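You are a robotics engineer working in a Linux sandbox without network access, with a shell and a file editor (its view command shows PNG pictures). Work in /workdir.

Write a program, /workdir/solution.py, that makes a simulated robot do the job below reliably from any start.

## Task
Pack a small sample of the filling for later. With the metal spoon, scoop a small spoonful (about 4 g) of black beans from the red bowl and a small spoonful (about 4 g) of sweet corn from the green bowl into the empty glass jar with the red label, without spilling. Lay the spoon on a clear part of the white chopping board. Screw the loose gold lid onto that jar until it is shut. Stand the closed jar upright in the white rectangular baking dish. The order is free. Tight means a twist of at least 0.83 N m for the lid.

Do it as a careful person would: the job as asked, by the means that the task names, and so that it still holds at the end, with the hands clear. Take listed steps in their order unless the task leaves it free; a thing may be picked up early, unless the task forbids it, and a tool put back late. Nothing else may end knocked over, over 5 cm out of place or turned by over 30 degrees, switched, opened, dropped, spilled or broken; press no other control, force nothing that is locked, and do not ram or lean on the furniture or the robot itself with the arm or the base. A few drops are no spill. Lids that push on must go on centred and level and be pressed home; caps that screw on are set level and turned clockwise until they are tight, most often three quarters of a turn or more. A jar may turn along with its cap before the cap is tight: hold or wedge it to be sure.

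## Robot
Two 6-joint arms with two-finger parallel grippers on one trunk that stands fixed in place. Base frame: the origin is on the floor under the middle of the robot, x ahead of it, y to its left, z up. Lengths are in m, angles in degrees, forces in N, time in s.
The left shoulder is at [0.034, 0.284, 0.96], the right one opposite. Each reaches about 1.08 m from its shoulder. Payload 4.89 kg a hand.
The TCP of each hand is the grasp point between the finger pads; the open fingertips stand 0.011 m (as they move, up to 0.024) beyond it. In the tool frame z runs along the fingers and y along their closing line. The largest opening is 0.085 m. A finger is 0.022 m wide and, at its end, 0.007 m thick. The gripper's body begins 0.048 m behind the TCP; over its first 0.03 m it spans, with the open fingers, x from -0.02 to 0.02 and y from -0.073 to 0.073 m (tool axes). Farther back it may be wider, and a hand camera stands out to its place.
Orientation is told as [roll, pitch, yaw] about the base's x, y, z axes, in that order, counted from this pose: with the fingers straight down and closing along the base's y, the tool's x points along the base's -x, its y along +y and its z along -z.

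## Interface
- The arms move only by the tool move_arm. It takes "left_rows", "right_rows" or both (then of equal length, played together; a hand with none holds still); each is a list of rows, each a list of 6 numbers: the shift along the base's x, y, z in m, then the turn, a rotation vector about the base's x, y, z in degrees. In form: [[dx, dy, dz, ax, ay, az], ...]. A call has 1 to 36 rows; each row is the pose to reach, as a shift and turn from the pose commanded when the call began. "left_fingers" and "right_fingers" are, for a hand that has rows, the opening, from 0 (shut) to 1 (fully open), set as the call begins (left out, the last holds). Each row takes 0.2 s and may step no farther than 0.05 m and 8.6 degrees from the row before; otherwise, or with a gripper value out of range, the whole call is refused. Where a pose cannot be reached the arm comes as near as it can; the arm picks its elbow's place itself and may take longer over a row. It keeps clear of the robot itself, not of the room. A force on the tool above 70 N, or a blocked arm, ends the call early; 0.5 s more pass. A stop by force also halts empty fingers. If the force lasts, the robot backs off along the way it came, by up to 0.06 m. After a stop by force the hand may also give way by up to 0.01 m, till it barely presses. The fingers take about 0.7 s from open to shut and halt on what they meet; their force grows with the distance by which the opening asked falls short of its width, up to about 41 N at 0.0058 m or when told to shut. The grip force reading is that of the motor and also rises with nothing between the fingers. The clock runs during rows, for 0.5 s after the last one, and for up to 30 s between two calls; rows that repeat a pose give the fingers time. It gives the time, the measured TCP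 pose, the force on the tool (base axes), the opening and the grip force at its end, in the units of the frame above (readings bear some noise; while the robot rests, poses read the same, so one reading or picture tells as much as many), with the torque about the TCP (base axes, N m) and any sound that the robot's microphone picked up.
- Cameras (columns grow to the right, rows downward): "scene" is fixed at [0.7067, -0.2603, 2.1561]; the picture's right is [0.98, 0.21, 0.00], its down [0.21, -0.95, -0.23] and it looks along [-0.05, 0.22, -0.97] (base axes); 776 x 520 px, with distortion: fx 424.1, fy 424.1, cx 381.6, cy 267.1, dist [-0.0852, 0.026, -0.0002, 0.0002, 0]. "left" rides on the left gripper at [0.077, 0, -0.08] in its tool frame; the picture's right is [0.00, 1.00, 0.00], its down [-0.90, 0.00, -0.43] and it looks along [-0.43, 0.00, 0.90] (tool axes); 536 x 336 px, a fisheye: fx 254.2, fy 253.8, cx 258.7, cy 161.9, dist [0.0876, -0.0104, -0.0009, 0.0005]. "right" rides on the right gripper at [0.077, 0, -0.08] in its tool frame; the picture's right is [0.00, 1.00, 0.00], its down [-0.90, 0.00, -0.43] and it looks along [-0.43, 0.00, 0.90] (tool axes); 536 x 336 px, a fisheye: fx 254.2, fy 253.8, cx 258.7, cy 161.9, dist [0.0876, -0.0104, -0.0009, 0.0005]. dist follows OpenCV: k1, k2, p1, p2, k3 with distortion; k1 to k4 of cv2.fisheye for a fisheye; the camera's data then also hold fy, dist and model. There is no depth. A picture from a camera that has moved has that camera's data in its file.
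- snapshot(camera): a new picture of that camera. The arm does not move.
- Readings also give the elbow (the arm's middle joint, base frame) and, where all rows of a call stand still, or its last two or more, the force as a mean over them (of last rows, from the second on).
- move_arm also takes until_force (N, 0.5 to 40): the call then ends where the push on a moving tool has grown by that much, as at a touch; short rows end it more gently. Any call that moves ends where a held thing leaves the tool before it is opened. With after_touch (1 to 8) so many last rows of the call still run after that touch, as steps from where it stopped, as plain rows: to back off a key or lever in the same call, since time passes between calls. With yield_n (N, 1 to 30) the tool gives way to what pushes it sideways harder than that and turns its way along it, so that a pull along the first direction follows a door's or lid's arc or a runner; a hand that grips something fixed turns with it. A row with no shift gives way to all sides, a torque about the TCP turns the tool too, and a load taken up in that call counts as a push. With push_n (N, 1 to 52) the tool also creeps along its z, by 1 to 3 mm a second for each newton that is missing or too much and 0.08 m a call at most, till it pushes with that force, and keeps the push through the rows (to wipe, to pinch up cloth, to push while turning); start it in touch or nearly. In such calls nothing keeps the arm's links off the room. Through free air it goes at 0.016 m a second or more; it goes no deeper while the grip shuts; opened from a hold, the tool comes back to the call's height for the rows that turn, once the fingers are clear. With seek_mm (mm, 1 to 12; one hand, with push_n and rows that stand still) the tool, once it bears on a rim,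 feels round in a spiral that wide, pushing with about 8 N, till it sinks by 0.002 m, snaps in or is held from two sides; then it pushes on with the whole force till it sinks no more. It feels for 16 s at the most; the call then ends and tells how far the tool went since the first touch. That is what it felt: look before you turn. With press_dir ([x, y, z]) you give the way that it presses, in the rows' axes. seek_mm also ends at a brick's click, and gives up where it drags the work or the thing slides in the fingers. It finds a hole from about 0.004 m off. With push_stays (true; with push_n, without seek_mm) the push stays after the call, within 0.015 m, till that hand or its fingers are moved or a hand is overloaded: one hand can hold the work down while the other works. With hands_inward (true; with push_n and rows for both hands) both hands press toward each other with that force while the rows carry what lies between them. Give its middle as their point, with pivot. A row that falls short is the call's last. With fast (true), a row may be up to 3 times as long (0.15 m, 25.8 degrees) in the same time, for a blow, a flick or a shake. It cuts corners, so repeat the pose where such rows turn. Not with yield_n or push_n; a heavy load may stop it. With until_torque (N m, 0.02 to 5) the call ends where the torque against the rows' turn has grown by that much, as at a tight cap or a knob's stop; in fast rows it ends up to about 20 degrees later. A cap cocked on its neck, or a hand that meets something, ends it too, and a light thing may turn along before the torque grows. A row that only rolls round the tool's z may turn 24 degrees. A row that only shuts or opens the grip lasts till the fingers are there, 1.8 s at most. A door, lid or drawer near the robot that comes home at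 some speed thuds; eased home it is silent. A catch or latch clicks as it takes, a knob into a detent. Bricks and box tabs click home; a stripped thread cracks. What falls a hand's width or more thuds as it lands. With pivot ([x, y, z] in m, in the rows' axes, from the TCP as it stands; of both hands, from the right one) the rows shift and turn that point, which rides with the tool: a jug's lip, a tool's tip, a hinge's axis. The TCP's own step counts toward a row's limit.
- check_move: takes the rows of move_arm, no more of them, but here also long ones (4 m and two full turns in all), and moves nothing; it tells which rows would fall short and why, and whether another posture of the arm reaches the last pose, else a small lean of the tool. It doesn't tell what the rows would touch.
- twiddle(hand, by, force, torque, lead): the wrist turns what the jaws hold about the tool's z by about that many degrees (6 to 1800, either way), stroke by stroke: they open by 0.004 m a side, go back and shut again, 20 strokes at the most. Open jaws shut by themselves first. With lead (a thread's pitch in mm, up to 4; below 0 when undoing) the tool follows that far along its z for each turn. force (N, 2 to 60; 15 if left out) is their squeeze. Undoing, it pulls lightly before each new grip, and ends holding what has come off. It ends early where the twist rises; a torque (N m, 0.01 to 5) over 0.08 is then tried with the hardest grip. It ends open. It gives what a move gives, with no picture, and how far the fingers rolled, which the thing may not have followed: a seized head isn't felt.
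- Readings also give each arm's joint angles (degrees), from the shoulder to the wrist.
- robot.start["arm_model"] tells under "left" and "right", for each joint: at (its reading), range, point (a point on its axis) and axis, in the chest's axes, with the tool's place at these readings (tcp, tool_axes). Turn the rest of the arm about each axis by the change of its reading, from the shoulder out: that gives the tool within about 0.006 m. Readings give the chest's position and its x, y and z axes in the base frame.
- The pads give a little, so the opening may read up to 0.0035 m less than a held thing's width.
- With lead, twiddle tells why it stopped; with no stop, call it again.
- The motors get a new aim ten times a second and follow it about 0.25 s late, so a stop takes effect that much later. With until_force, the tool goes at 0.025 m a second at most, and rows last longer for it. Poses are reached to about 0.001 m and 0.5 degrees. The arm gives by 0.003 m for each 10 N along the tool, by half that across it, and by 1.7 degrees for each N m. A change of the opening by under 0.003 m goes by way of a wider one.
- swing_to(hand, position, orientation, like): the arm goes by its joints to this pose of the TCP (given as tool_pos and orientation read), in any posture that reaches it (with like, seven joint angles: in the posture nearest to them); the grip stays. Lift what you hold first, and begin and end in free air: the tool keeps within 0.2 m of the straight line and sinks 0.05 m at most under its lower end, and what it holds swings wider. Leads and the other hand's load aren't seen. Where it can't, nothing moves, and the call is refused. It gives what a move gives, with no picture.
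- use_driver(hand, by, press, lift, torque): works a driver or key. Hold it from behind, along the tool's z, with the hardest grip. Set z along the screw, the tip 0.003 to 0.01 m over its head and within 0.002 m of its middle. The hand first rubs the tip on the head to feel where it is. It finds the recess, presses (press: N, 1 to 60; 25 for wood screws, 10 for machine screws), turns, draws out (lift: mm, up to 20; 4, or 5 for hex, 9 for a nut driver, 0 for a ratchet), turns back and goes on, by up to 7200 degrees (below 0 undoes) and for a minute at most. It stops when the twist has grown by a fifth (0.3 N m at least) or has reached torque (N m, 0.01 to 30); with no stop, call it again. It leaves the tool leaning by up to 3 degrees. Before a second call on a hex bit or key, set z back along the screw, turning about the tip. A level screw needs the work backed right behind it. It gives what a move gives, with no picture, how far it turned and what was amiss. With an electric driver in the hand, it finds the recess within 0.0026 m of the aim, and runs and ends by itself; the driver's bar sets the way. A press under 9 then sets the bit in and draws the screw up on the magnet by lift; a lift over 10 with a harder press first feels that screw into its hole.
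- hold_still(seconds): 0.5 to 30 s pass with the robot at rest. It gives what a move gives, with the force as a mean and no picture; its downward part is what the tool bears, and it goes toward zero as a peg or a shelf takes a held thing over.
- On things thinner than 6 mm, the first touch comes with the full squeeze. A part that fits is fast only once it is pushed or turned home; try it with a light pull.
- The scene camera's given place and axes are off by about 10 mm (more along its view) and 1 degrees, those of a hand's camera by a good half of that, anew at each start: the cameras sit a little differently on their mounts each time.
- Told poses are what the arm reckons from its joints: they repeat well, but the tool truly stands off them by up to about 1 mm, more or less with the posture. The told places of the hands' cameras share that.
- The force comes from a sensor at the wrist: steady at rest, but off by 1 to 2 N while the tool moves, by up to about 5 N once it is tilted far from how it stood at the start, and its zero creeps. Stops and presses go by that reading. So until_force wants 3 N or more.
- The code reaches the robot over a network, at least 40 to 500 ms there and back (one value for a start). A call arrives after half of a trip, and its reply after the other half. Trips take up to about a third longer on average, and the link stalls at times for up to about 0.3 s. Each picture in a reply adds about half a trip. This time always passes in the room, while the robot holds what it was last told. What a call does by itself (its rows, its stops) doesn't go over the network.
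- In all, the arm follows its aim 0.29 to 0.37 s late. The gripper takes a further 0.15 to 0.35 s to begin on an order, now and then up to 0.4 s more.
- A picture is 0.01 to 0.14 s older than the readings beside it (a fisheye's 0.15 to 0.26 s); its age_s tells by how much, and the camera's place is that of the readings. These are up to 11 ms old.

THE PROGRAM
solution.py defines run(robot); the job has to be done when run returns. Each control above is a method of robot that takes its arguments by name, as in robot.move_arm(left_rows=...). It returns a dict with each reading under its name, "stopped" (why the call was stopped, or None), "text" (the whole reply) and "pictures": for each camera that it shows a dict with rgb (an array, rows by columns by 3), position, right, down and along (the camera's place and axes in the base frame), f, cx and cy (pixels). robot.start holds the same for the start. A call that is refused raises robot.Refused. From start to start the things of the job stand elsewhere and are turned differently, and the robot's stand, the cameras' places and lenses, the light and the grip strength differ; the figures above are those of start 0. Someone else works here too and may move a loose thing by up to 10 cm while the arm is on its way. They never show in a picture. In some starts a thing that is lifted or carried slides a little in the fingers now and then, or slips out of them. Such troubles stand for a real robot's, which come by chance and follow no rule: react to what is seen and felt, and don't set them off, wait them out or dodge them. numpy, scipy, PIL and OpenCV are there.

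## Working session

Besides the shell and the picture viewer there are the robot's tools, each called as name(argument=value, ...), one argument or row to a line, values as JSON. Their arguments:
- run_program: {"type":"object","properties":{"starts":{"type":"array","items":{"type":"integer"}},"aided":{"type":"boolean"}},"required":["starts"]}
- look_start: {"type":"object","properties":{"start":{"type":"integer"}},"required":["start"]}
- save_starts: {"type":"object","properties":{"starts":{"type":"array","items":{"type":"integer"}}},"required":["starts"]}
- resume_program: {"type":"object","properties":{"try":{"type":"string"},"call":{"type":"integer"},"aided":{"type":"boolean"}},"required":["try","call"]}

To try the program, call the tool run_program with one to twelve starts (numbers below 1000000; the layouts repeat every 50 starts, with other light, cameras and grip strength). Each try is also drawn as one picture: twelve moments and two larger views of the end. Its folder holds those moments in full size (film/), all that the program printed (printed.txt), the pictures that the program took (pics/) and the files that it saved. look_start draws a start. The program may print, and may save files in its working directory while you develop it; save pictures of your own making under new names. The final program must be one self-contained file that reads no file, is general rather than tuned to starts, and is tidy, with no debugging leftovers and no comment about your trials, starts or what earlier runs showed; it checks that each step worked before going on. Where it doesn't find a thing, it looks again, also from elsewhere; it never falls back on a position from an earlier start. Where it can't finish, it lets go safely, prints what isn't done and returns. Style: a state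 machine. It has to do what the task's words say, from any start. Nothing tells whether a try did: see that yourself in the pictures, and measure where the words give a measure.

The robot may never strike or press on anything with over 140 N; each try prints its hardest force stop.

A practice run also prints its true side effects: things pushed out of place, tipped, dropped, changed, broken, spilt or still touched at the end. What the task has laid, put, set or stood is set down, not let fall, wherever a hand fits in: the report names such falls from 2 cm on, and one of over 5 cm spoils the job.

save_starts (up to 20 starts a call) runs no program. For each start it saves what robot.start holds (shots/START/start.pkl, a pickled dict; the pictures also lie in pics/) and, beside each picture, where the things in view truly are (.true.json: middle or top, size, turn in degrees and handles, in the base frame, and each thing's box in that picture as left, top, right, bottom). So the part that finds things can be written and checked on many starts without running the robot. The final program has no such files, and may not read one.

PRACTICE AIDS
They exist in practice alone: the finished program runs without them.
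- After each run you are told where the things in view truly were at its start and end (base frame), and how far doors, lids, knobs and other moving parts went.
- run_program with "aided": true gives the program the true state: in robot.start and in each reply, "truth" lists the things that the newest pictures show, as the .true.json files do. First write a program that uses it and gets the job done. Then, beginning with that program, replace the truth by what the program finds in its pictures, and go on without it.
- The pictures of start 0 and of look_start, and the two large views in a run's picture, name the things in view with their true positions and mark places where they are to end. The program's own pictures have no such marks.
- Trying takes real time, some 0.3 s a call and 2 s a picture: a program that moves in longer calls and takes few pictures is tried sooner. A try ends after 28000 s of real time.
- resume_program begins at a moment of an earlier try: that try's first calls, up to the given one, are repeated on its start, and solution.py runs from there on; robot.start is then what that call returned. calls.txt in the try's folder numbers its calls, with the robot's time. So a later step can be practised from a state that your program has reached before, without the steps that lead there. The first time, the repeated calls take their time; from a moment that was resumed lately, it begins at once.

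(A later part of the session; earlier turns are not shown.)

```bash
cd /workdir; wc -l dev/parts/*.py; cat dev/ed.py; cat dev/parts/40_job.py
```

```text
  123 dev/parts/10_head.py
  200 dev/parts/20_camera.py
  226 dev/parts/25_things.py
  155 dev/parts/27_find.py
  390 dev/parts/30_arm.py
  150 dev/parts/35_ways.py
  721 dev/parts/40_job.py
 1965 total
def sub(f,a,b):
    p='/workdir/dev/parts/'+f; s=open(p).read(); assert s.count(a)==1,(f,a,s.count(a)); open(p,'w').write(s.replace(a,b))
def swap(f,first,last,new):
    """replace from the line that starts with first up to (not including) last"""
    p='/workdir/dev/parts/'+f; s=open(p).read(); assert s.count(first)==1,(first,s.count(first)); i=s.index(first); j=s.index(last,i+1); open(p,'w').write(s[:i]+new+s[j:])
# ---------------------------------------------------------------- the job

USUAL_COUNTER = 0.9
# Where the left hand looks at the counter from: x, y, height, yaw, dip.  The right hand mirrors it.
TOUR = [(0.58, 0.42, 0.33, 180, 90), (0.62, 0.36, 0.27, 270, 60), (0.78, 0.32, 0.31, 290, 55),
        (0.62, 0.24, 0.27, 80, 72)]
HOVER = 0.07                            # height of the last look before a grasp from above
JAR_BACK = 0.085                        # how far back from its grip a hand is clear of the jar
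SPOON_GAP, NARROW_GAP, LID_GAP = 0.036, 0.024, 0.076    # how far the fingers are open before such grasps
# Grasps from above in the thing's axes, the best first.  The cramped ones only serve to shift the spoon.
SPOON_GRASPS = [spoon_grasp(x, 0, turn) for x in (0.0, 0.014) for turn in (0, -6, 6, -12, 12)]
CRAMPED_GRASPS = [spoon_grasp(x, side * tilt, turn) for x, tilt in ((0, 0), (0.02, 0), (-0.025, 0), (0, 14), (0.02, 14),
                                                                   (-0.025, 12), (-0.05, 0), (0, 27), (0.02, 27))
                  for side in (1, -1) for turn in (0, 180, 15, -15, 165, 195)]
LID_GRASPS = [frame(LID_PICK * UP, aim(180 + turn, 90)) for turn in sorted(range(-180, 180, 15), key=abs)]
# Where the left camera watches the spoon from: a factor on the distance, elevation, offside of the fingers.
POSTS = [(1.0, 56, 18), (1.2, 56, 8), (1.2, 72, 18), (1.5, 60, 8)]
SEATED, CLOSED = 0.005, 0.009           # how far the lid is over the rim once it sits on the neck, and when shut
TIGHT = 1.05                            # N m: the twist to which the lid is turned
PATIENCE = 14                           # how often any one state may be entered
STEPS = ("beans in the jar", "corn in the jar", "spoon on the board", "lid tight", "jar in the dish")


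class Job:
    """The state machine.  Each state is a method that does and checks one step and returns the next state."""

    def __init__(self, robot):
        self.link, self.room = Link(robot), Room(USUAL_COUNTER)
        self.left, self.right = self.arms = [Arm(self.link, name, self.room) for name in ("left", "right")]
        self.left.partner, self.right.partner = self.right, self.left
        self.bare = None                # places at which the counter was seen to be bare
        self.to_scoop = [self.room.beans, self.room.corn]
        self.shifting = False           # the spoon has been taken up only to be laid elsewhere
        self.spoonful = False           # the spoon holds what the jar lacks
        self.lid_turn = None            # how far the lid has been turned since it was set on the neck
        self.done = set()
        self.trouble, self.astray = None, set()

    def run(self, state):
        visits = collections.Counter()
        while state:
            visits[state] += 1
            try:
                state = state() if visits[state] <= PATIENCE else self.give_up()
            except Trouble as trouble:
                print(f"{state.__name__}: {trouble}")
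                self.trouble, state = trouble, self.recover

    def next_step(self):
        """The state that goes on from how things stand."""
        spoon, jar = self.room.spoon, self.room.jar
        if self.bare is None:
            return self.survey
        if "lid tight" in self.done:
            return self.carry_jar if jar.carrier else self.grip_jar
        if jar.carrier and not jar.carrier.grounded:
            return self.move_jar
        if "spoon on the board" in self.done:
            if not jar.carrier:
                return self.hold_jar
            return self.tighten if self.lid_turn is not None else self.set_lid if self.right.held else self.pick_lid
        if not spoon.carrier:
            return self.pick_spoon
        if self.shifting or spoon.carrier is self.left:
            return self.shift_spoon if self.shifting else self.pass_spoon
        if self.spoonful:
            return self.pour
        return self.pass_back if self.right.askew else self.scoop if self.to_scoop else self.lay_spoon

    # -- looking

    def tour(self, shift=(0.0, 0.0, 0.0), turn=0.0):
        """Pictures of the whole counter, from the hands that are free."""
        views = []
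        for (x, y, height, yaw, dip), arm in itertools.product(TOUR, self.arms):
            place = np.array([x, arm.side * y, self.room.counter + height]) + shift
            with contextlib.suppress(OutOfReach):
                if not arm.held:
                    arm.go(frame(place, aim(arm.side * (yaw + turn), dip)))
                    views.append(arm.look())
        return views

    def view_from(self, arm, target, distance, elevation, beside=None):
        """A picture of the target from about that far and high."""
        beside = arm.fixed_beside() if beside is None else beside
        variants = ((1.0, 0), (1.0, 12), (1.0, -12), (1.3, 0), (1.3, 12), (1.3, -15), (1.6, -20))
        rings = ([[pose] for pose in arm.viewpoints(target, stretch * distance, min(elevation + tilt, 90), 15)]
                 for stretch, tilt in variants)
        arm.go_to_any(pose for ring in rings for pose, in arm.usable(ring, need=0.012, beside=beside)[:3])
        return arm.look()

    def locate(self, thing, views, chart, ruled_out=()):
        """Find the thing in the views; tells whether it was seen."""
        room = self.room
        may_touch = (thing, room.board, room.dish) if thing.handled else (thing,)

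        def allowed(pose):
            place = spot(pose)
            return room.footroom(place, may_touch) > 0 and all(apart(place, other) > 0.03 for other in ruled_out)

        def standing(pose, reach):
            place, yaw = spot(pose), bearing(pose[:3, 0]) if len(thing.yaws) > 1 else 0.0
            return settled(thing, frame(at_height(place, room.ground(thing, place)), attitude(yaw)), views, reach)

        found = find(thing, views, chart, room.counter, allowed)
        fits = [standing(found.rest, 0.009 * thing.handled)] if found.likeness else []
        stayed = [standing(thing.rest, 0.0)] if thing.rest is not None and not ruled_out else []
        best = likeliest(fits + stayed)
        confirmed = likeliest(stayed).likeness >= max(0.9 * thing.plain, best.likeness - 0.02)
        seen = confirmed or best.likeness >= thing.plain
        if seen:
            thing.rest, thing.lie = best.rest, best.lie
        return seen

    def sight(self, thing, views):
        """Find the thing again near its last place; tells how far it has moved."""
        before = thing.place
        if not self.locate(thing, views, Chart.around(before, 0.13, 0.0025)):
            raise Lost(thing, "is not to be seen at its place")
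        return apart(before, thing.place)

    def search(self, thing):
        """Look for a thing round its last place, then all over the counter from new sides; tells if it is seen."""
        if thing.rest is not None:
            self.room.stand(thing)
            views = []
            for arm, elevation in itertools.product(self.arms, (70, 50)):
                with contextlib.suppress(OutOfReach):
                    if not arm.held:
                        views.append(self.view_from(arm, thing.place + thing.height / 2 * UP, 0.34, elevation))
                        if self.locate(thing, views, Chart.around(thing.place, 0.2, 0.0025)):
                            return True
            if views or not any(arm.held for arm in self.arms):
                thing.ruled_out.append(thing.place)
        for shift, turn in (((0.0, 0.0, 0.0), 0), ((0.05, 0.08, -0.02), 25), ((-0.03, -0.08, 0.0), -25)):
            views = self.tour(shift, turn)
            if views and self.locate(thing, views, WORK_AREA, thing.ruled_out):
                return True
        print(f"the {thing.name} is nowhere to be seen")
        return False

    def refit(self, views):
        """Find how the spoon sits in the hand; it can roll only in the right one, which has it by its flat end."""
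        spoon, arm = self.room.spoon, self.room.spoon.carrier
        rolls = np.array([-100, -90, -80, 80, 90, 100] if arm.gap < FLATWISE else range(-36, 37, 12)) - arm.spoon_roll
        pose, score = in_hand(spoon, views, rolls if arm is self.right else ())
        if score < 0.5:
            raise Trouble("the spoon is not to be seen in the hand")
        arm.hold = np.linalg.inv(arm.pose) @ pose

    def survey(self):
        """Look the counter over, calibrate the cameras on it and find the things."""
        room = self.room
        views = [arm.look() for arm in self.arms] + self.tour()
        errors, room.counter, bare = calibrate(views, room.counter)
        for arm in self.arms:
            arm.mount_error = errors[arm.name]
        unseen = [thing for thing in room.things if not self.locate(thing, views, WORK_AREA)]
        self.bare = bare
        return self.pick_spoon if all(map(self.search, unseen)) else self.give_up

    # -- taking and setting down

    def pick_way(self, arm, thing, grasps, gap, pose=None):
        """Where the hand hovers over a thing (at this pose) and where it nearly grasps it."""
        grasps = (thing.pose if pose is None else pose) @ np.array(grasps)
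        return arm.best([[drawn_back(grasp, back) for back in (HOVER, 0.025, 0.008)] for grasp in grasps],
                        list(np.linspace(0.0, 0.02, len(grasps))), gap=gap, laden=False, ignore=(thing,),
                        beside=None if pose is not None else arm.fixed_beside())

    def can_pick(self, *how):
        with contextlib.suppress(OutOfReach):
            return bool(self.pick_way(*how))

    def pick(self, arm, thing, grasps, gap, widths):
        """Take a thing from above, after a last look from just over it."""
        above = self.pick_way(arm, thing, grasps, gap)[0]
        for _ in range(4):
            arm.go(above, gap=gap)
            self.sight(thing, [arm.look()])
            above = self.pick_way(arm, thing, grasps, gap)[0]
            lengths, turns = strides([arm.pose, above])
            if lengths[0] < 0.008 and turns[0] < 8:
                break
        else:
            raise Trouble(f"the {thing.name} does not stay in place")
        grasp = drawn_back(above, -HOVER)
        arm.follow([drawn_back(grasp, 0.03)], STEADY)
        if arm.follow([grasp], GENTLE, until_force=7) and arm.pose[2, 3] > grasp[2, 3] + 0.004:
            raise Lost(thing, "or something else is under a finger")
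        arm.grip(0.0)
        if not widths[0] < arm.gap < widths[1]:
            raise Lost(thing, "is not squarely between the fingers")
        arm.take(thing)
        arm.follow([drawn_back(grasp, 0.03)], GENTLE)

    def set_down(self, arm, rests):
        """Lower what the hand holds until it stands in one of these poses (the first is the best), and let go."""
        ways = [[raised(arm.carrying(rest), 0.02)] for rest in rests]
        ways = arm.usable(ways, list(np.linspace(0.0, 0.01, len(ways))), beside=arm.fixed_beside())
        arm.go_to_any([way[0] for way in ways], STEADY)
        self.lower(arm, 0.02)

    def lower(self, arm, drop):
        """Lower what the hand holds by about that much, until it stands, and let go."""
        thing = arm.held
        if not arm.follow([raised(arm.pose, -drop - 0.008)], CREEP, until_force=4):
            raise Trouble(f"the {thing.name} meets no ground")
        arm.let_go(arm.gap + 0.02, JAR_BACK if thing is self.room.jar else HOVER)
        self.room.stand(thing)

    def free_places(self, thing, room_needed):
        """Places of bare counter with that much room round them, those nearest to the thing first."""
        cells = np.unique(np.round(self.bare[:, :2] / 0.025), axis=0)
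        places = [at_height(0.025 * cell, self.room.counter) for cell in cells]
        places.sort(key=lambda place: apart(place, thing.place))
        return (place for place in places if place[0] > self.bare[:, 0].min() + room_needed / 2
                and self.room.footroom(place, (thing,)) > room_needed)

    # -- the spoon

    def pick_spoon(self):
        spoon = self.room.spoon
        self.shifting = spoon.level_only = self.spoonful = False
        if not self.can_pick(self.left, spoon, SPOON_GRASPS, SPOON_GAP):
            return self.shift_spoon
        self.pick(self.left, spoon, SPOON_GRASPS, SPOON_GAP, (0.004, 0.013))
        self.left.hold = np.linalg.inv(frame((-self.left.hold[0, 3], 0.0, SPOON_PICK), aim(0, 90))) @ spoon.lie
        return self.pass_spoon

    def spoon_rests(self):
        """Poses on free counter from which the left hand can take the spoon, the nearest first."""
        spoon = self.room.spoon
        places = itertools.islice(self.free_places(spoon, 0.07), 0, None, 2)
        rests = (frame(place, attitude(spoon.yaw + turn)) for place in places for turn in (0, -40, 40, -80, 80))
        return list(itertools.islice(
            (rest for rest in rests if self.room.footroom(placed(rest, Spoon.edge), (spoon,)) > 0.03
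             and placed(rest, Spoon.edge)[:, 0].min() > self.bare[:, 0].min()
             and self.can_pick(self.left, spoon, SPOON_GRASPS[:1], 2 * SPOON_GAP, rest)), 60))

    def shift_spoon(self):
        """The spoon lies where the left hand cannot take it well: either hand lays it in the open."""
        spoon, self.shifting = self.room.spoon, True
        if not spoon.carrier:
            arms = [arm for arm in self.arms if self.can_pick(arm, spoon, CRAMPED_GRASPS, NARROW_GAP)]
            if not arms:
                raise Lost(spoon, "seems to lie out of reach")
            self.pick(arms[0], spoon, CRAMPED_GRASPS, NARROW_GAP, (0.003, 0.015))
        self.set_down(spoon.carrier, [rest @ spoon.lie for rest in self.spoon_rests()])
        return self.pick_spoon

    def hand_over(self, giver, grasp, widths):
        """One hand offers the spoon, low over free counter, and the other takes it in this grasp."""
        room, spoon, taker = self.room, self.room.spoon, giver.partner
        pitch = CARRY_PITCH if spoon.level_only else 15
        offers = [frame((x, y, room.counter + height), attitude(yaw, pitch)) @ spoon.lie for height in (0.1, 0.16, 0.22)
                  for x in (0.55, 0.62, 0.69) for y in (0.0, 0.1, 0.2, 0.3, 0.4, 0.5) for yaw in (70, 95)]
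        offers = [offers[k] for k in giver.ranked([[giver.carrying(offer)] for offer in offers], need=0.02)]
        risks = [0.1 * offer[2, 3] + 0.01 * apart(spot(offer), spoon.place)
< truncated lines 274-427 >
...ns],
                                   need=0.015, laden=False, gap=0.04):
            return options[k][0], ways[k]
        raise OutOfReach("no clear place for the spoon is within reach")

    def release_spoon(self, rest, way):
        self.right.follow([raised(way[1], 0.008)], STEADY)
        self.right.follow(way[1:], (0.005, 4.0), until_force=8)
        self.right.let_go(0.04, 0.05)
        self.room.spoon.rest = rest

    def lay_spoon(self):
        """Lay the spoon where the board is bare, and see that it lies there."""
        board, spoon, arm = self.room.board, self.room.spoon, self.right
        view = self.view_from(self.left, board.place, 0.4, 58)
        self.sight(board, [view])
        self.left.rest()
        places = sorted(clear_places(board, view), key=lambda place: apart(spot(place[0]), arm.base) - 10 * place[1])
        rest, way = self.spoon_lay_way(places[:150])
        arm.go(way[0])
        swept = arm.balls([*way, drawn_back(way[-1], 0.05)]).reshape(-1, 4)
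        views = [self.view_from(self.left, board.place, 0.4, 58, swept), arm.look()]
        if self.sight(board, views[:1]) > 0.01:
            return self.lay_spoon
        self.refit(views)
        if arm.askew:
            return self.pass_back
        self.release_spoon(*self.spoon_lay_way([(rest, 0.0)]))
        arm.grip(WIDEST_GAP)
        if self.sight(spoon, [self.left.look(), self.view_from(arm, spoon.place, 0.24, 65)]) > 0.02:
            return self.pick_spoon
        self.done.add("spoon on the board")
        return self.next_step()

    # -- the jar

    def side_grips(self, place, dip, roll=180):
        """Ways in which a hand closes in on the side of a jar at this place; unrolled, its camera is on top."""
        grips = [shifted(jar_grip(yaw, dip, roll), place) for yaw in range(-180, 180, 10)]
        return [[drawn_back(grip, distance) for distance in (JAR_BACK, 0.055, 0.025, 0.0)] for grip in grips]

    def seize_jar(self, arm, way):
        """Close in on the jar by this way, steering by the hand's camera, and grip it."""
        jar, before = self.room.jar, self.room.jar.place
        arm.go(way[0], gap=WIDEST_GAP)
        for pose in (way[1], way[-1]):
            (ahead, aside, _), facing, score = close_up(jar, arm.look())
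            if score < 0.55 or abs(ahead) > 0.015 or abs(aside) > 0.01:
                raise Lost(jar, "is not in front of the hand")
            jar.rest = shifted(jar.rest, facing @ (0.4 * ahead, aside, 0.0))
            arm.follow([shifted(pose, jar.place - before)], (0.012, 4.0))
        arm.grip(0.0)
        if not jar.girth < arm.gap < 0.08:
            raise Lost(jar, "is not between the fingers")
        arm.take(jar)

    def jar_ways(self, start, hold, places):
        """Ways for the jar, held like this, to these places, each ending: over it, down, back; and their penalties."""
        ways, penalties = [], []
        for (k, place), turn in itertools.product(enumerate(places), range(-170, 171, 10)):
            down = frame(place, attitude(bearing((start @ hold)[:3, 0]) + turn)) @ np.linalg.inv(hold)
            above = raised(down, Dish.height + 0.02)
            across = between([raised(start, above[2, 3] - start[2, 3]), above], [0, 1], np.linspace(0, 1, 10))
            ways.append([*across, down, drawn_back(down, JAR_BACK)])
            penalties.append(0.001 * k + 3e-5 * abs(turn))
        return ways, penalties

    def take_jar(self, places, dips):
        """Take the jar with a free hand, so that it can be stood at one of these places; gives that arm."""
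        jar = self.room.jar
        for dip, arm in itertools.product(dips, (arm for arm in self.arms if not arm.held)):
            for grip in arm.usable(self.side_grips(jar.place, dip), ignore=(jar,), gap=WIDEST_GAP, need=0.006,
                                   beside=arm.fixed_beside()):
                onward, _ = self.jar_ways(grip[-1], np.linalg.inv(grip[-1]) @ jar.pose, places)
                if any(all(arm.leeway(part, ignore=(jar,), gap=0.075).min() > 0.008 for part in (way[-3:], way))
                       and arm.continuous(way) for way in onward):
                    arm.partner.rest()
                    self.seize_jar(arm, grip)
                    arm.follow([raised(arm.pose, 0.015)], GENTLE)
                    return arm
        raise OutOfReach("no hand can carry the jar")

    def stand_jar(self, arm):
        """Lower the jar straight down until it stands, let go, and see where it stands."""
        jar = self.room.jar
        self.lower(arm, jar.place[2] - self.room.ground(jar, jar.place))
        self.sight(jar, [self.view_from(arm, jar.place + 0.1 * UP, 0.3, 50)])

    def suits_jar(self, place):
        """Whether the next step can be done with the jar at this place."""
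        if "spoon on the board" in self.done:
            return bool(self.jar_holds(place))
        with self.room.jar.supposed_at(place):
            winding = self.right.winding(self.right.pose)
            return any(self.pour_stations(winding, 3) if self.spoonful else self.scoop_stations(3))

    def move_jar(self):
        """Stand the jar on the nearest free place at which the next step can be done."""
        jar = self.room.jar
        if self.right.held and not jar.carrier:
            self.right.rest()
        places = list(itertools.islice(filter(self.suits_jar, self.free_places(jar, 0.075)), 0, 16, 2))
        try:
            arm = jar.carrier or self.take_jar(places, (20, 35, 50))
        except OutOfReach:
            if not self.right.held or self.right.held.level_only:
                raise
            self.put_aside(self.right)
            arm = self.take_jar(places, (20, 35, 50))
        ways = arm.usable(*self.jar_ways(arm.pose, arm.hold, places), laden=False)
        arm.go_to_any([raised(way[-2], 0.02 + 0.05 * arm.sagging) for way in ways], STEADY)
        self.stand_jar(arm)
        return self.next_step()

    # -- the lid

    def jar_holds(self, place, fetching=()):
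        """Ways for the left hand to hold a jar at this place, clear of the right one as it works with the lid."""
        jar, capper = self.room.jar, self.right
        turning = [over_jar(place, yaw, -0.01) for yaw in range(60, 301, 30)]
        if not capper.ranked([turning + [over_jar(place, 270, 0.03)]], ignore=(jar,), need=0.012, laden=False):
            return []
        swept = np.concatenate([capper.balls(turning, gap=0.069, laden=False) - (0, 0, 0, 0.012),
                                *(capper.balls([pose], gap=LID_GAP, laden=False) for pose in fetching)]).reshape(-1, 4)
        ways = self.side_grips(place, 20)
        return self.left.usable(ways, need=0.003, gap=WIDEST_GAP, laden=False, ignore=(jar,), beside=swept)

    def hold_jar(self):
        """The left hand holds the jar still; if it would then be in the way, the lid is fetched first."""
        jar, lid = self.room.jar, self.room.lid
        ways, how = self.jar_holds(jar.place), (self.right, lid, LID_GRASPS, LID_GAP)
        if not ways:
            return self.move_jar
        if self.lid_turn is None and not lid.carrier:
            ways = self.can_pick(*how) and self.jar_holds(jar.place, self.pick_way(*how))
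        if not ways:
            return self.pick_lid
        if lid.carrier:
            self.right.rest()
        self.seize_jar(self.left, ways[0])
        self.left.grounded = True
        return self.next_step()

    def pick_lid(self):
        """Take the lid; the left hand lets the jar go meanwhile if it is in the way."""
        how = self.right, self.room.lid, LID_GRASPS, LID_GAP
        if self.left.held and not self.can_pick(*how):
            self.left.let_go(WIDEST_GAP, JAR_BACK)
            self.left.rest()
        if not self.can_pick(*how):
            return self.move_jar
        self.pick(*how, (0.055, 0.066))
        return self.next_step()

    def set_lid(self):
        """Set the lid on the neck, press it level, and turn it until the thread has it."""
        arm, jar, lid = self.right, self.room.jar, self.room.lid
        arm.go(over_jar(jar.place, 270, 0.03), STEADY)
        on_rim = frame(jar.place + jar.height * UP, lid.pose[:3, :3])
        for width in (5, 10):
            arm.follow(arm.carrying([raised(on_rim, 0.006)]), GENTLE)
            arm.follow(arm.carrying([raised(on_rim, -0.015)]), CREEP, until_force=5)
            arm.send(arm.pose[None], push_n=15, seek_mm=width)
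            seated = SEATED < on_rim[2, 3] - lid.place[2] < 2 * CLOSED
            if seated:
                break
            arm.follow([raised(arm.pose, 0.012)], GENTLE)
        if not seated:
            return self.retake_lid
        arm.grounded, self.lid_turn = True, 0.0
        while self.lid_turn < 180 and not arm.follow(arm.carrying([lid.pose @ frame(axes=attitude(-45))]), (0.01, 8.0),
                                                     push_n=6, until_torque=0.5):
            self.lid_turn += 45
        self.left.hold = np.linalg.inv(self.left.pose) @ shifted(jar.pose, (lid.place - jar.place) * (1, 1, 0))
        arm.part_with_held()
        lid.rest = None
        return self.tighten if self.lid_turn >= 135 else self.undo_lid

    def tighten(self):
        """Turn the lid on, stroke by stroke, until the twist has risen far enough."""
        arm, jar = self.right, self.room.jar
        grasp = over_jar(jar.place, 180, -CLOSED)
        arm.grip(WIDEST_GAP)
        if np.linalg.norm(spot(arm.pose) - spot(grasp)) > 0.008:
            arm.go(raised(grasp, 0.04))
        arm.follow([grasp], (0.008, 8.0))
        arm.follow([grasp], CREEP)
        reply = self.link.call("twiddle", hand=arm.name, by=720, force=40, torque=TIGHT, lead=3)
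        self.lid_turn += abs(reply.get("fingers rolled", 0.0))
        if "asked" not in (reply["stopped"] or ""):
            raise Trouble("the lid does not come tight")
        if self.lid_turn < 170:
            return self.undo_lid
        self.done.add("lid tight")
        arm.let_go(WIDEST_GAP, 0.04)
        arm.rest()
        self.left.let_go(WIDEST_GAP, JAR_BACK)
        return self.grip_jar

    def undo_lid(self):
        """Turn a lid that has jammed on the thread off again."""
        arm, lid = self.right, self.room.lid
        self.link.call("twiddle", hand=arm.name, by=-720, force=40, lead=-3)
        if arm.gap > 0.066:
            raise Trouble("the lid does not come off")
        lid.rest, self.lid_turn = frame(spot(arm.pose) - LID_PICK * UP), None
        arm.take(lid)
        return self.retake_lid

    def retake_lid(self):
        """The lid does not go on as the two are held: let go of both, so as to take them anew."""
        self.right.follow([raised(self.right.pose, 0.03)], GENTLE)
        self.put_aside(self.right)
        self.left.let_go(WIDEST_GAP, JAR_BACK)
        raise Lost(self.room.jar, "does not take the lid")

    # -- the dish

    def dish_places(self):
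        offsets = sorted(itertools.product((0, -0.04, 0.04), (0, -0.02, 0.02)), key=np.linalg.norm)
        return placed(self.room.dish.pose, [(x, y, Dish.floor) for x, y in offsets])

    def see_dish(self, arms, beside=None):
        """Look at the dish with the first of these arms that can; tells how far it has moved."""
        for arm in arms:
            with contextlib.suppress(OutOfReach):
                return self.sight(self.room.dish, [self.view_from(arm, self.room.dish.place, 0.4, 58, beside)])
        return 0.0

    def grip_jar(self):
        """Take the jar so that the hand will clear the dish's rim."""
        self.see_dish(self.arms)
        self.take_jar(self.dish_places(), (35, 27, 45))
        return self.carry_jar

    def carry_jar(self):
        """Stand the jar in the dish, and see that it stands there."""
        jar, arm = self.room.jar, self.room.jar.carrier
        ways = arm.usable(*self.jar_ways(arm.pose, arm.hold, self.dish_places()), laden=False)
        way = ways[arm.go_to_any([raised(way[-3], 0.05 * arm.sagging) for way in ways], STEADY)]
        if self.see_dish([arm.partner], arm.balls(way[-3:]).reshape(-1, 4)) > 0.01:
            arm.partner.rest()
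            return self.carry_jar
        self.stand_jar(arm)
        if jar.place[2] < self.room.counter + Dish.floor / 2:
            return self.grip_jar
        self.done.add("jar in the dish")
        with contextlib.suppress(OutOfReach):
            arm.rest()
        return None

    # -- setbacks

    def put_aside(self, arm):
        """Set down what the hand holds, on the nearest free part of the counter."""
        thing = arm.held
        if thing is self.room.spoon and arm is self.right and not self.shifting and arm.askew:
            self.pass_back()
            arm = self.left
        if thing is not self.room.spoon:
            places = itertools.islice(self.free_places(thing, 0.06), 40)
            self.set_down(arm, [frame(place, attitude(thing.yaw + turn)) for place in places for turn in (0, -45, 45)])
        elif self.shifting or arm is self.left:
            self.set_down(arm, [rest @ thing.lie for rest in self.spoon_rests()])
        else:
            rest, way = self.spoon_lay_way([(rest, 0.0) for rest in self.spoon_rests()])
            arm.go(way[0], STEADY)
            self.release_spoon(rest, way)

    def recover(self):
        """Let go of what stands, back off, and find what has gone astray."""
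        jar = self.room.jar
        if isinstance(self.trouble, Lost):
            self.astray.add(self.trouble.thing)
        for arm in (self.right, self.left):
            arm.shunned.append(arm.aimed)
            with contextlib.suppress(OutOfReach):
                if arm.sagging and self.room.footroom(jar.place, (jar,)) > jar.radius:
                    self.astray.add(jar)
                    self.lower(arm, jar.place[2] - self.room.counter)
                elif arm.held and not arm.grounded:
                    if arm.cramped or arm.sagging:
                        arm.follow([raised(arm.pose, 0.04)], GENTLE)
                elif arm.held is not jar:
                    arm.stand_clear()
        if self.lid_turn is not None:
            self.room.lid.rest = None
        while self.astray:
            if not self.search(self.astray.pop()):
                return self.give_up
        return self.next_step()

    def give_up(self):
        """Put down what the hands hold and tell what is left to do."""
        for arm in (self.right, self.left):
            with contextlib.suppress(Trouble):
                if arm.held and not arm.grounded:
                    self.put_aside(arm)
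            with contextlib.suppress(Trouble):
                if arm.held and not arm.grounded:
                    self.lower(arm, arm.held.place[2] - self.room.counter)
                arm.stand_clear()
        print("Not done:", ", ".join(step for step in STEPS if step not in self.done))
        return None


def run(robot):
    job = Job(robot)
    job.run(job.survey)
```

```bash
cd /workdir; sed -n 238,425p dev/parts/40_job.py
```

```text
             and placed(rest, Spoon.edge)[:, 0].min() > self.bare[:, 0].min()
             and self.can_pick(self.left, spoon, SPOON_GRASPS[:1], 2 * SPOON_GAP, rest)), 60))

    def shift_spoon(self):
        """The spoon lies where the left hand cannot take it well: either hand lays it in the open."""
        spoon, self.shifting = self.room.spoon, True
        if not spoon.carrier:
            arms = [arm for arm in self.arms if self.can_pick(arm, spoon, CRAMPED_GRASPS, NARROW_GAP)]
            if not arms:
                raise Lost(spoon, "seems to lie out of reach")
            self.pick(arms[0], spoon, CRAMPED_GRASPS, NARROW_GAP, (0.003, 0.015))
        self.set_down(spoon.carrier, [rest @ spoon.lie for rest in self.spoon_rests()])
        return self.pick_spoon

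    def hand_over(self, giver, grasp, widths):
        """One hand offers the spoon, low over free counter, and the other takes it in this grasp."""
        room, spoon, taker = self.room, self.room.spoon, giver.partner
        pitch = CARRY_PITCH if spoon.level_only else 15
        offers = [frame((x, y, room.counter + height), attitude(yaw, pitch)) @ spoon.lie for height in (0.1, 0.16, 0.22)
                  for x in (0.55, 0.62, 0.69) for y in (0.0, 0.1, 0.2, 0.3, 0.4, 0.5) for yaw in (70, 95)]
        offers = [offers[k] for k in giver.ranked([[giver.carrying(offer)] for offer in offers], need=0.02)]
        risks = [0.1 * offer[2, 3] + 0.01 * apart(spot(offer), spoon.place)
                 - 0.3 * min(room.footroom(placed(offer, Spoon.edge)), 0.05) for offer in offers]
        ways = [[drawn_back(offer @ grasp, 0.05), offer @ grasp] for offer in offers]
        giver.go_to_any([giver.carrying(offers[k]) for k in taker.ranked(ways, risks, need=0.015, gap=0.04)],
                        STEADY if spoon.level_only else BRISK)
        taker.go(drawn_back(spoon.pose @ grasp, 0.05), gap=0.04)
        self.refit([giver.look(), taker.look()])
        taker.follow([drawn_back(spoon.pose @ grasp, 0.04), spoon.pose @ grasp], (0.012, 4.0))
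        taker.grip(0.0)
        if not widths[0] < taker.gap < widths[1]:
            raise Trouble(f"the {taker.name} hand has missed the spoon's handle")
        taker.take(spoon)
        giver.let_go(WIDEST_GAP, HOVER)

    def pass_spoon(self):
        """The right hand takes the spoon by the end of its handle."""
        self.hand_over(self.left, SPOON_GRIP, (0.007, 0.016))
        return self.next_step()

    def pass_back(self):
        """The spoon sits askew: the left hand takes it by its neck, so that the right hand can grip it anew."""
        self.hand_over(self.right, spoon_grasp(), (0.004, 0.013))
        return self.next_step()

    def approaches(self, vessel, rows, winding):
        """The yaws, each with the tool's way, at which the spoon can run a course; the best first."""
        arm, yaws = self.right, range(-90, 181, 10)
        ways = [arm.carrying(spoon_way(vessel, yaw, rows[::2])) for yaw in yaws]
        return [(yaws[k], ways[k]) for k in arm.ranked(ways, ignore=(vessel,), need=0.008)
                if arm.winding(ways[k][0]) == winding]

    def stations(self, approaches, target, distance):
        """These approaches, each with a post for the left camera; first those at which it need not make way."""
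        sides = ((0, -20, 20, -40, 40), (-60, 60, -80, 80, -100, 100))
        choices = itertools.product((True, False), POSTS, sides, approaches)
        for stays, (stretch, *angles), offsets, (yaw, way) in choices:
            posts = self.left.viewpoints(placed(way[0] @ self.right.hold, [target])[0], stretch * distance, *angles,
                                         [yaw + 180 + offset for offset in offsets])
            swept = self.right.balls(way[::2] if stays else way[:1]).reshape(-1, 4)
            for post, in self.left.usable([[post] for post in posts], [0.0004 * abs(offset) for offset in offsets],
                                          need=0.002, beside=swept, laden=False)[:1]:
                yield yaw, way[0], post

    def pour_stations(self, winding, choice=1):
        """The stations over the jar, if the wrist has that much choice of ways into it in this winding."""
        approaches = self.approaches(self.room.jar, pouring(self.room.jar), winding)
        return self.stations(approaches if len(approaches) >= choice else [], (0.085, 0.0, 0.0), 0.165)

    def scoop_stations(self, choice=2):
        """The stations over the next bowl from which the spoon can go on to the jar without rolling over."""
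        arm, bowl = self.right, self.to_scoop[0]
        windings = arm.winding(arm.pose) * np.array([1] if self.room.spoon.level_only else [1, -1])
        approaches = [approach for winding in windings if any(self.pour_stations(winding, choice))
                      for approach in self.approaches(bowl, np.r_[scooping(bowl), emptying(bowl, winding)], winding)]
        return self.stations(approaches, (0.07, 0.0, 0.012), 0.14)

    def still_fits(self, vessel, yaw, rows):
        """Whether the arm can run the course with the spoon as it now sits in the hand."""
        arm = self.right
        way = arm.carrying(spoon_way(vessel, yaw, rows[::2]))
        if arm.leeway(way, ignore=(vessel,)).min() > 0 and arm.continuous(way):
            if self.left_in_the_way(way) or arm.would_reach(way[:36]):
                return True
            arm.shunned += list(way[::3])
        return False

    def left_in_the_way(self, way):
        return gaps_between(self.left.balls()[0], self.right.balls(way).reshape(-1, 4)) < 0.003

    def take_station(self, stations):
        """Bring the spoon to the start of a course and the left camera to its post; gives the yaw, or None."""
        for yaw, start, post in itertools.islice(stations, 12):
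            with contextlib.suppress(OutOfReach):
                if self.left.route(post, self.right.balls([start])[0]) is None:
                    self.left.rest()
                self.right.go(start, STEADY if self.room.spoon.level_only else BRISK)
                self.left.go(post)
                return yaw
        return None

    def run_course(self, vessel, yaw, rows, *paces):
        """Take the spoon along a course, and at a second pace back again; the left hand makes way if it has to."""
        post, way = self.left.pose, self.right.carrying(spoon_way(vessel, yaw, rows))
        in_the_way = self.left_in_the_way(way[::2])
        if in_the_way:
            self.left.rest(self.right.balls(way[::3]).reshape(-1, 4))
        for pace, sense in zip(paces, (1, -1)):
            self.right.follow(way[::sense], pace)
        if in_the_way:
            self.left.go(post)

    def inspect(self, vessel):
        """Look at the spoon and at the vessel below it; gives the load and how far the vessel has moved."""
        views = [self.left.look(), self.right.look()]
        self.refit(views)
        return self.to_scoop[0].weigh(self.room.spoon.pose, views[0]), self.sight(vessel, views)

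    def scoop(self):
        """Scoop until the spoon holds what the jar lacks; a load that is too large goes back."""
        bowl, spoon, arm = self.to_scoop[0], self.room.spoon, self.right
        yaw = self.take_station(self.scoop_stations())
        if yaw is None:
            self.spoonful = spoon.level_only
            return self.pour if self.spoonful else self.pass_back if arm.drift > 5 else self.move_jar
        _, moved = self.inspect(bowl)
        for attempt in range(10):
            if moved > 0.015 or arm.askew or not self.still_fits(bowl, yaw, scooping(bowl)):
                return self.next_step()
            spoon.level_only = True
            self.run_course(bowl, yaw, scooping(bowl), SCOOPING)
            load, moved = self.inspect(bowl)
            excess = bowl.given + load - SPOONFUL
            if load > 0.2 and abs(excess + 0.1) < 0.7 + 0.08 * attempt and arm.gap > FLATWISE:
                self.spoonful = True
                return self.pour
            bowl.depth = float(np.clip(bowl.depth - 0.0007 * np.clip(excess, -4, 4), -0.004, 0.016))
            if (excess > 0 or arm.askew) and moved < 0.015 and arm.gap > FLATWISE:
                self.run_course(bowl, yaw, emptying(bowl, arm.winding(arm.pose)), STEADY)
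                spoon.level_only = False
        raise Trouble(f"no spoonful of the right size comes out of the {bowl.name}")

    def pour(self):
        """Tip the spoon into the jar's mouth until it is seen to be empty, and see what has arrived."""
        bowl, jar, spoon, arm = self.to_scoop[0], self.room.jar, self.room.spoon, self.right
        yaw = self.take_station(self.pour_stations(arm.winding(arm.pose)))
        if yaw is None:
            return self.move_jar
        load, moved = self.inspect(jar)
        if moved > 0.015 or not self.still_fits(jar, yaw, pouring(jar)):
            return self.pour
        for _ in range(2):
            self.run_course(jar, yaw, pouring(jar), GENTLE, STEADY)
            left_over, moved = self.inspect(jar)
            if left_over < 0.4 or moved > 0.015:
                break
        bowl.poured += PACKING * max(load - left_over, 0.0)
        bowl.given = bowl.poured
        spoon.level_only = self.spoonful = False
        ways = [[pose] for distance, offside in ((0.13, 22), (0.15, 10))
                for pose in self.left.viewpoints(jar.place + jar.height * UP, distance, 90, offside)]
        with contextlib.suppress(OutOfReach):
            self.left.go(self.left.best(ways, need=0.01, beside=arm.balls()[0])[0])
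            seen = np.clip(mass_in(jar, self.left.look(), bowl), bowl.poured / 2, 2 * bowl.poured)
            bowl.given += bowl.trust * (seen - bowl.poured)
        if bowl.given > SPOONFUL - 0.8:
            self.done.add(STEPS[0] if bowl is self.room.beans else STEPS[1])
            self.to_scoop.pop(0)
        return self.next_step()

    def spoon_lay_way(self, places):
        """The best of these places (pose, margin) for the spoon, and the right hand's way to lay it there."""
        options = [(rest, margin, pitch) for rest, margin in places for pitch in (14, 22, 30)]
        ways = [laying(self.right.hold, rest, pitch) for rest, _, pitch in options]
        for k in self.right.ranked([way[:2] + [raised(way[-1], 0.02)] for way in ways],
                                   [0.0003 * pitch - min(margin, 0.03) for _, margin, pitch in options],
                                   need=0.015, laden=False, gap=0.04):
            return options[k][0], ways[k]
        raise OutOfReach("no clear place for the spoon is within reach")

    def release_spoon(self, rest, way):
        self.right.follow([raised(way[1], 0.008)], STEADY)
        self.right.follow(way[1:], (0.005, 4.0), until_force=8)
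        self.right.let_go(0.04, 0.05)
        self.room.spoon.rest = rest

    def lay_spoon(self):
        """Lay the spoon where the board is bare, and see that it lies there."""
```

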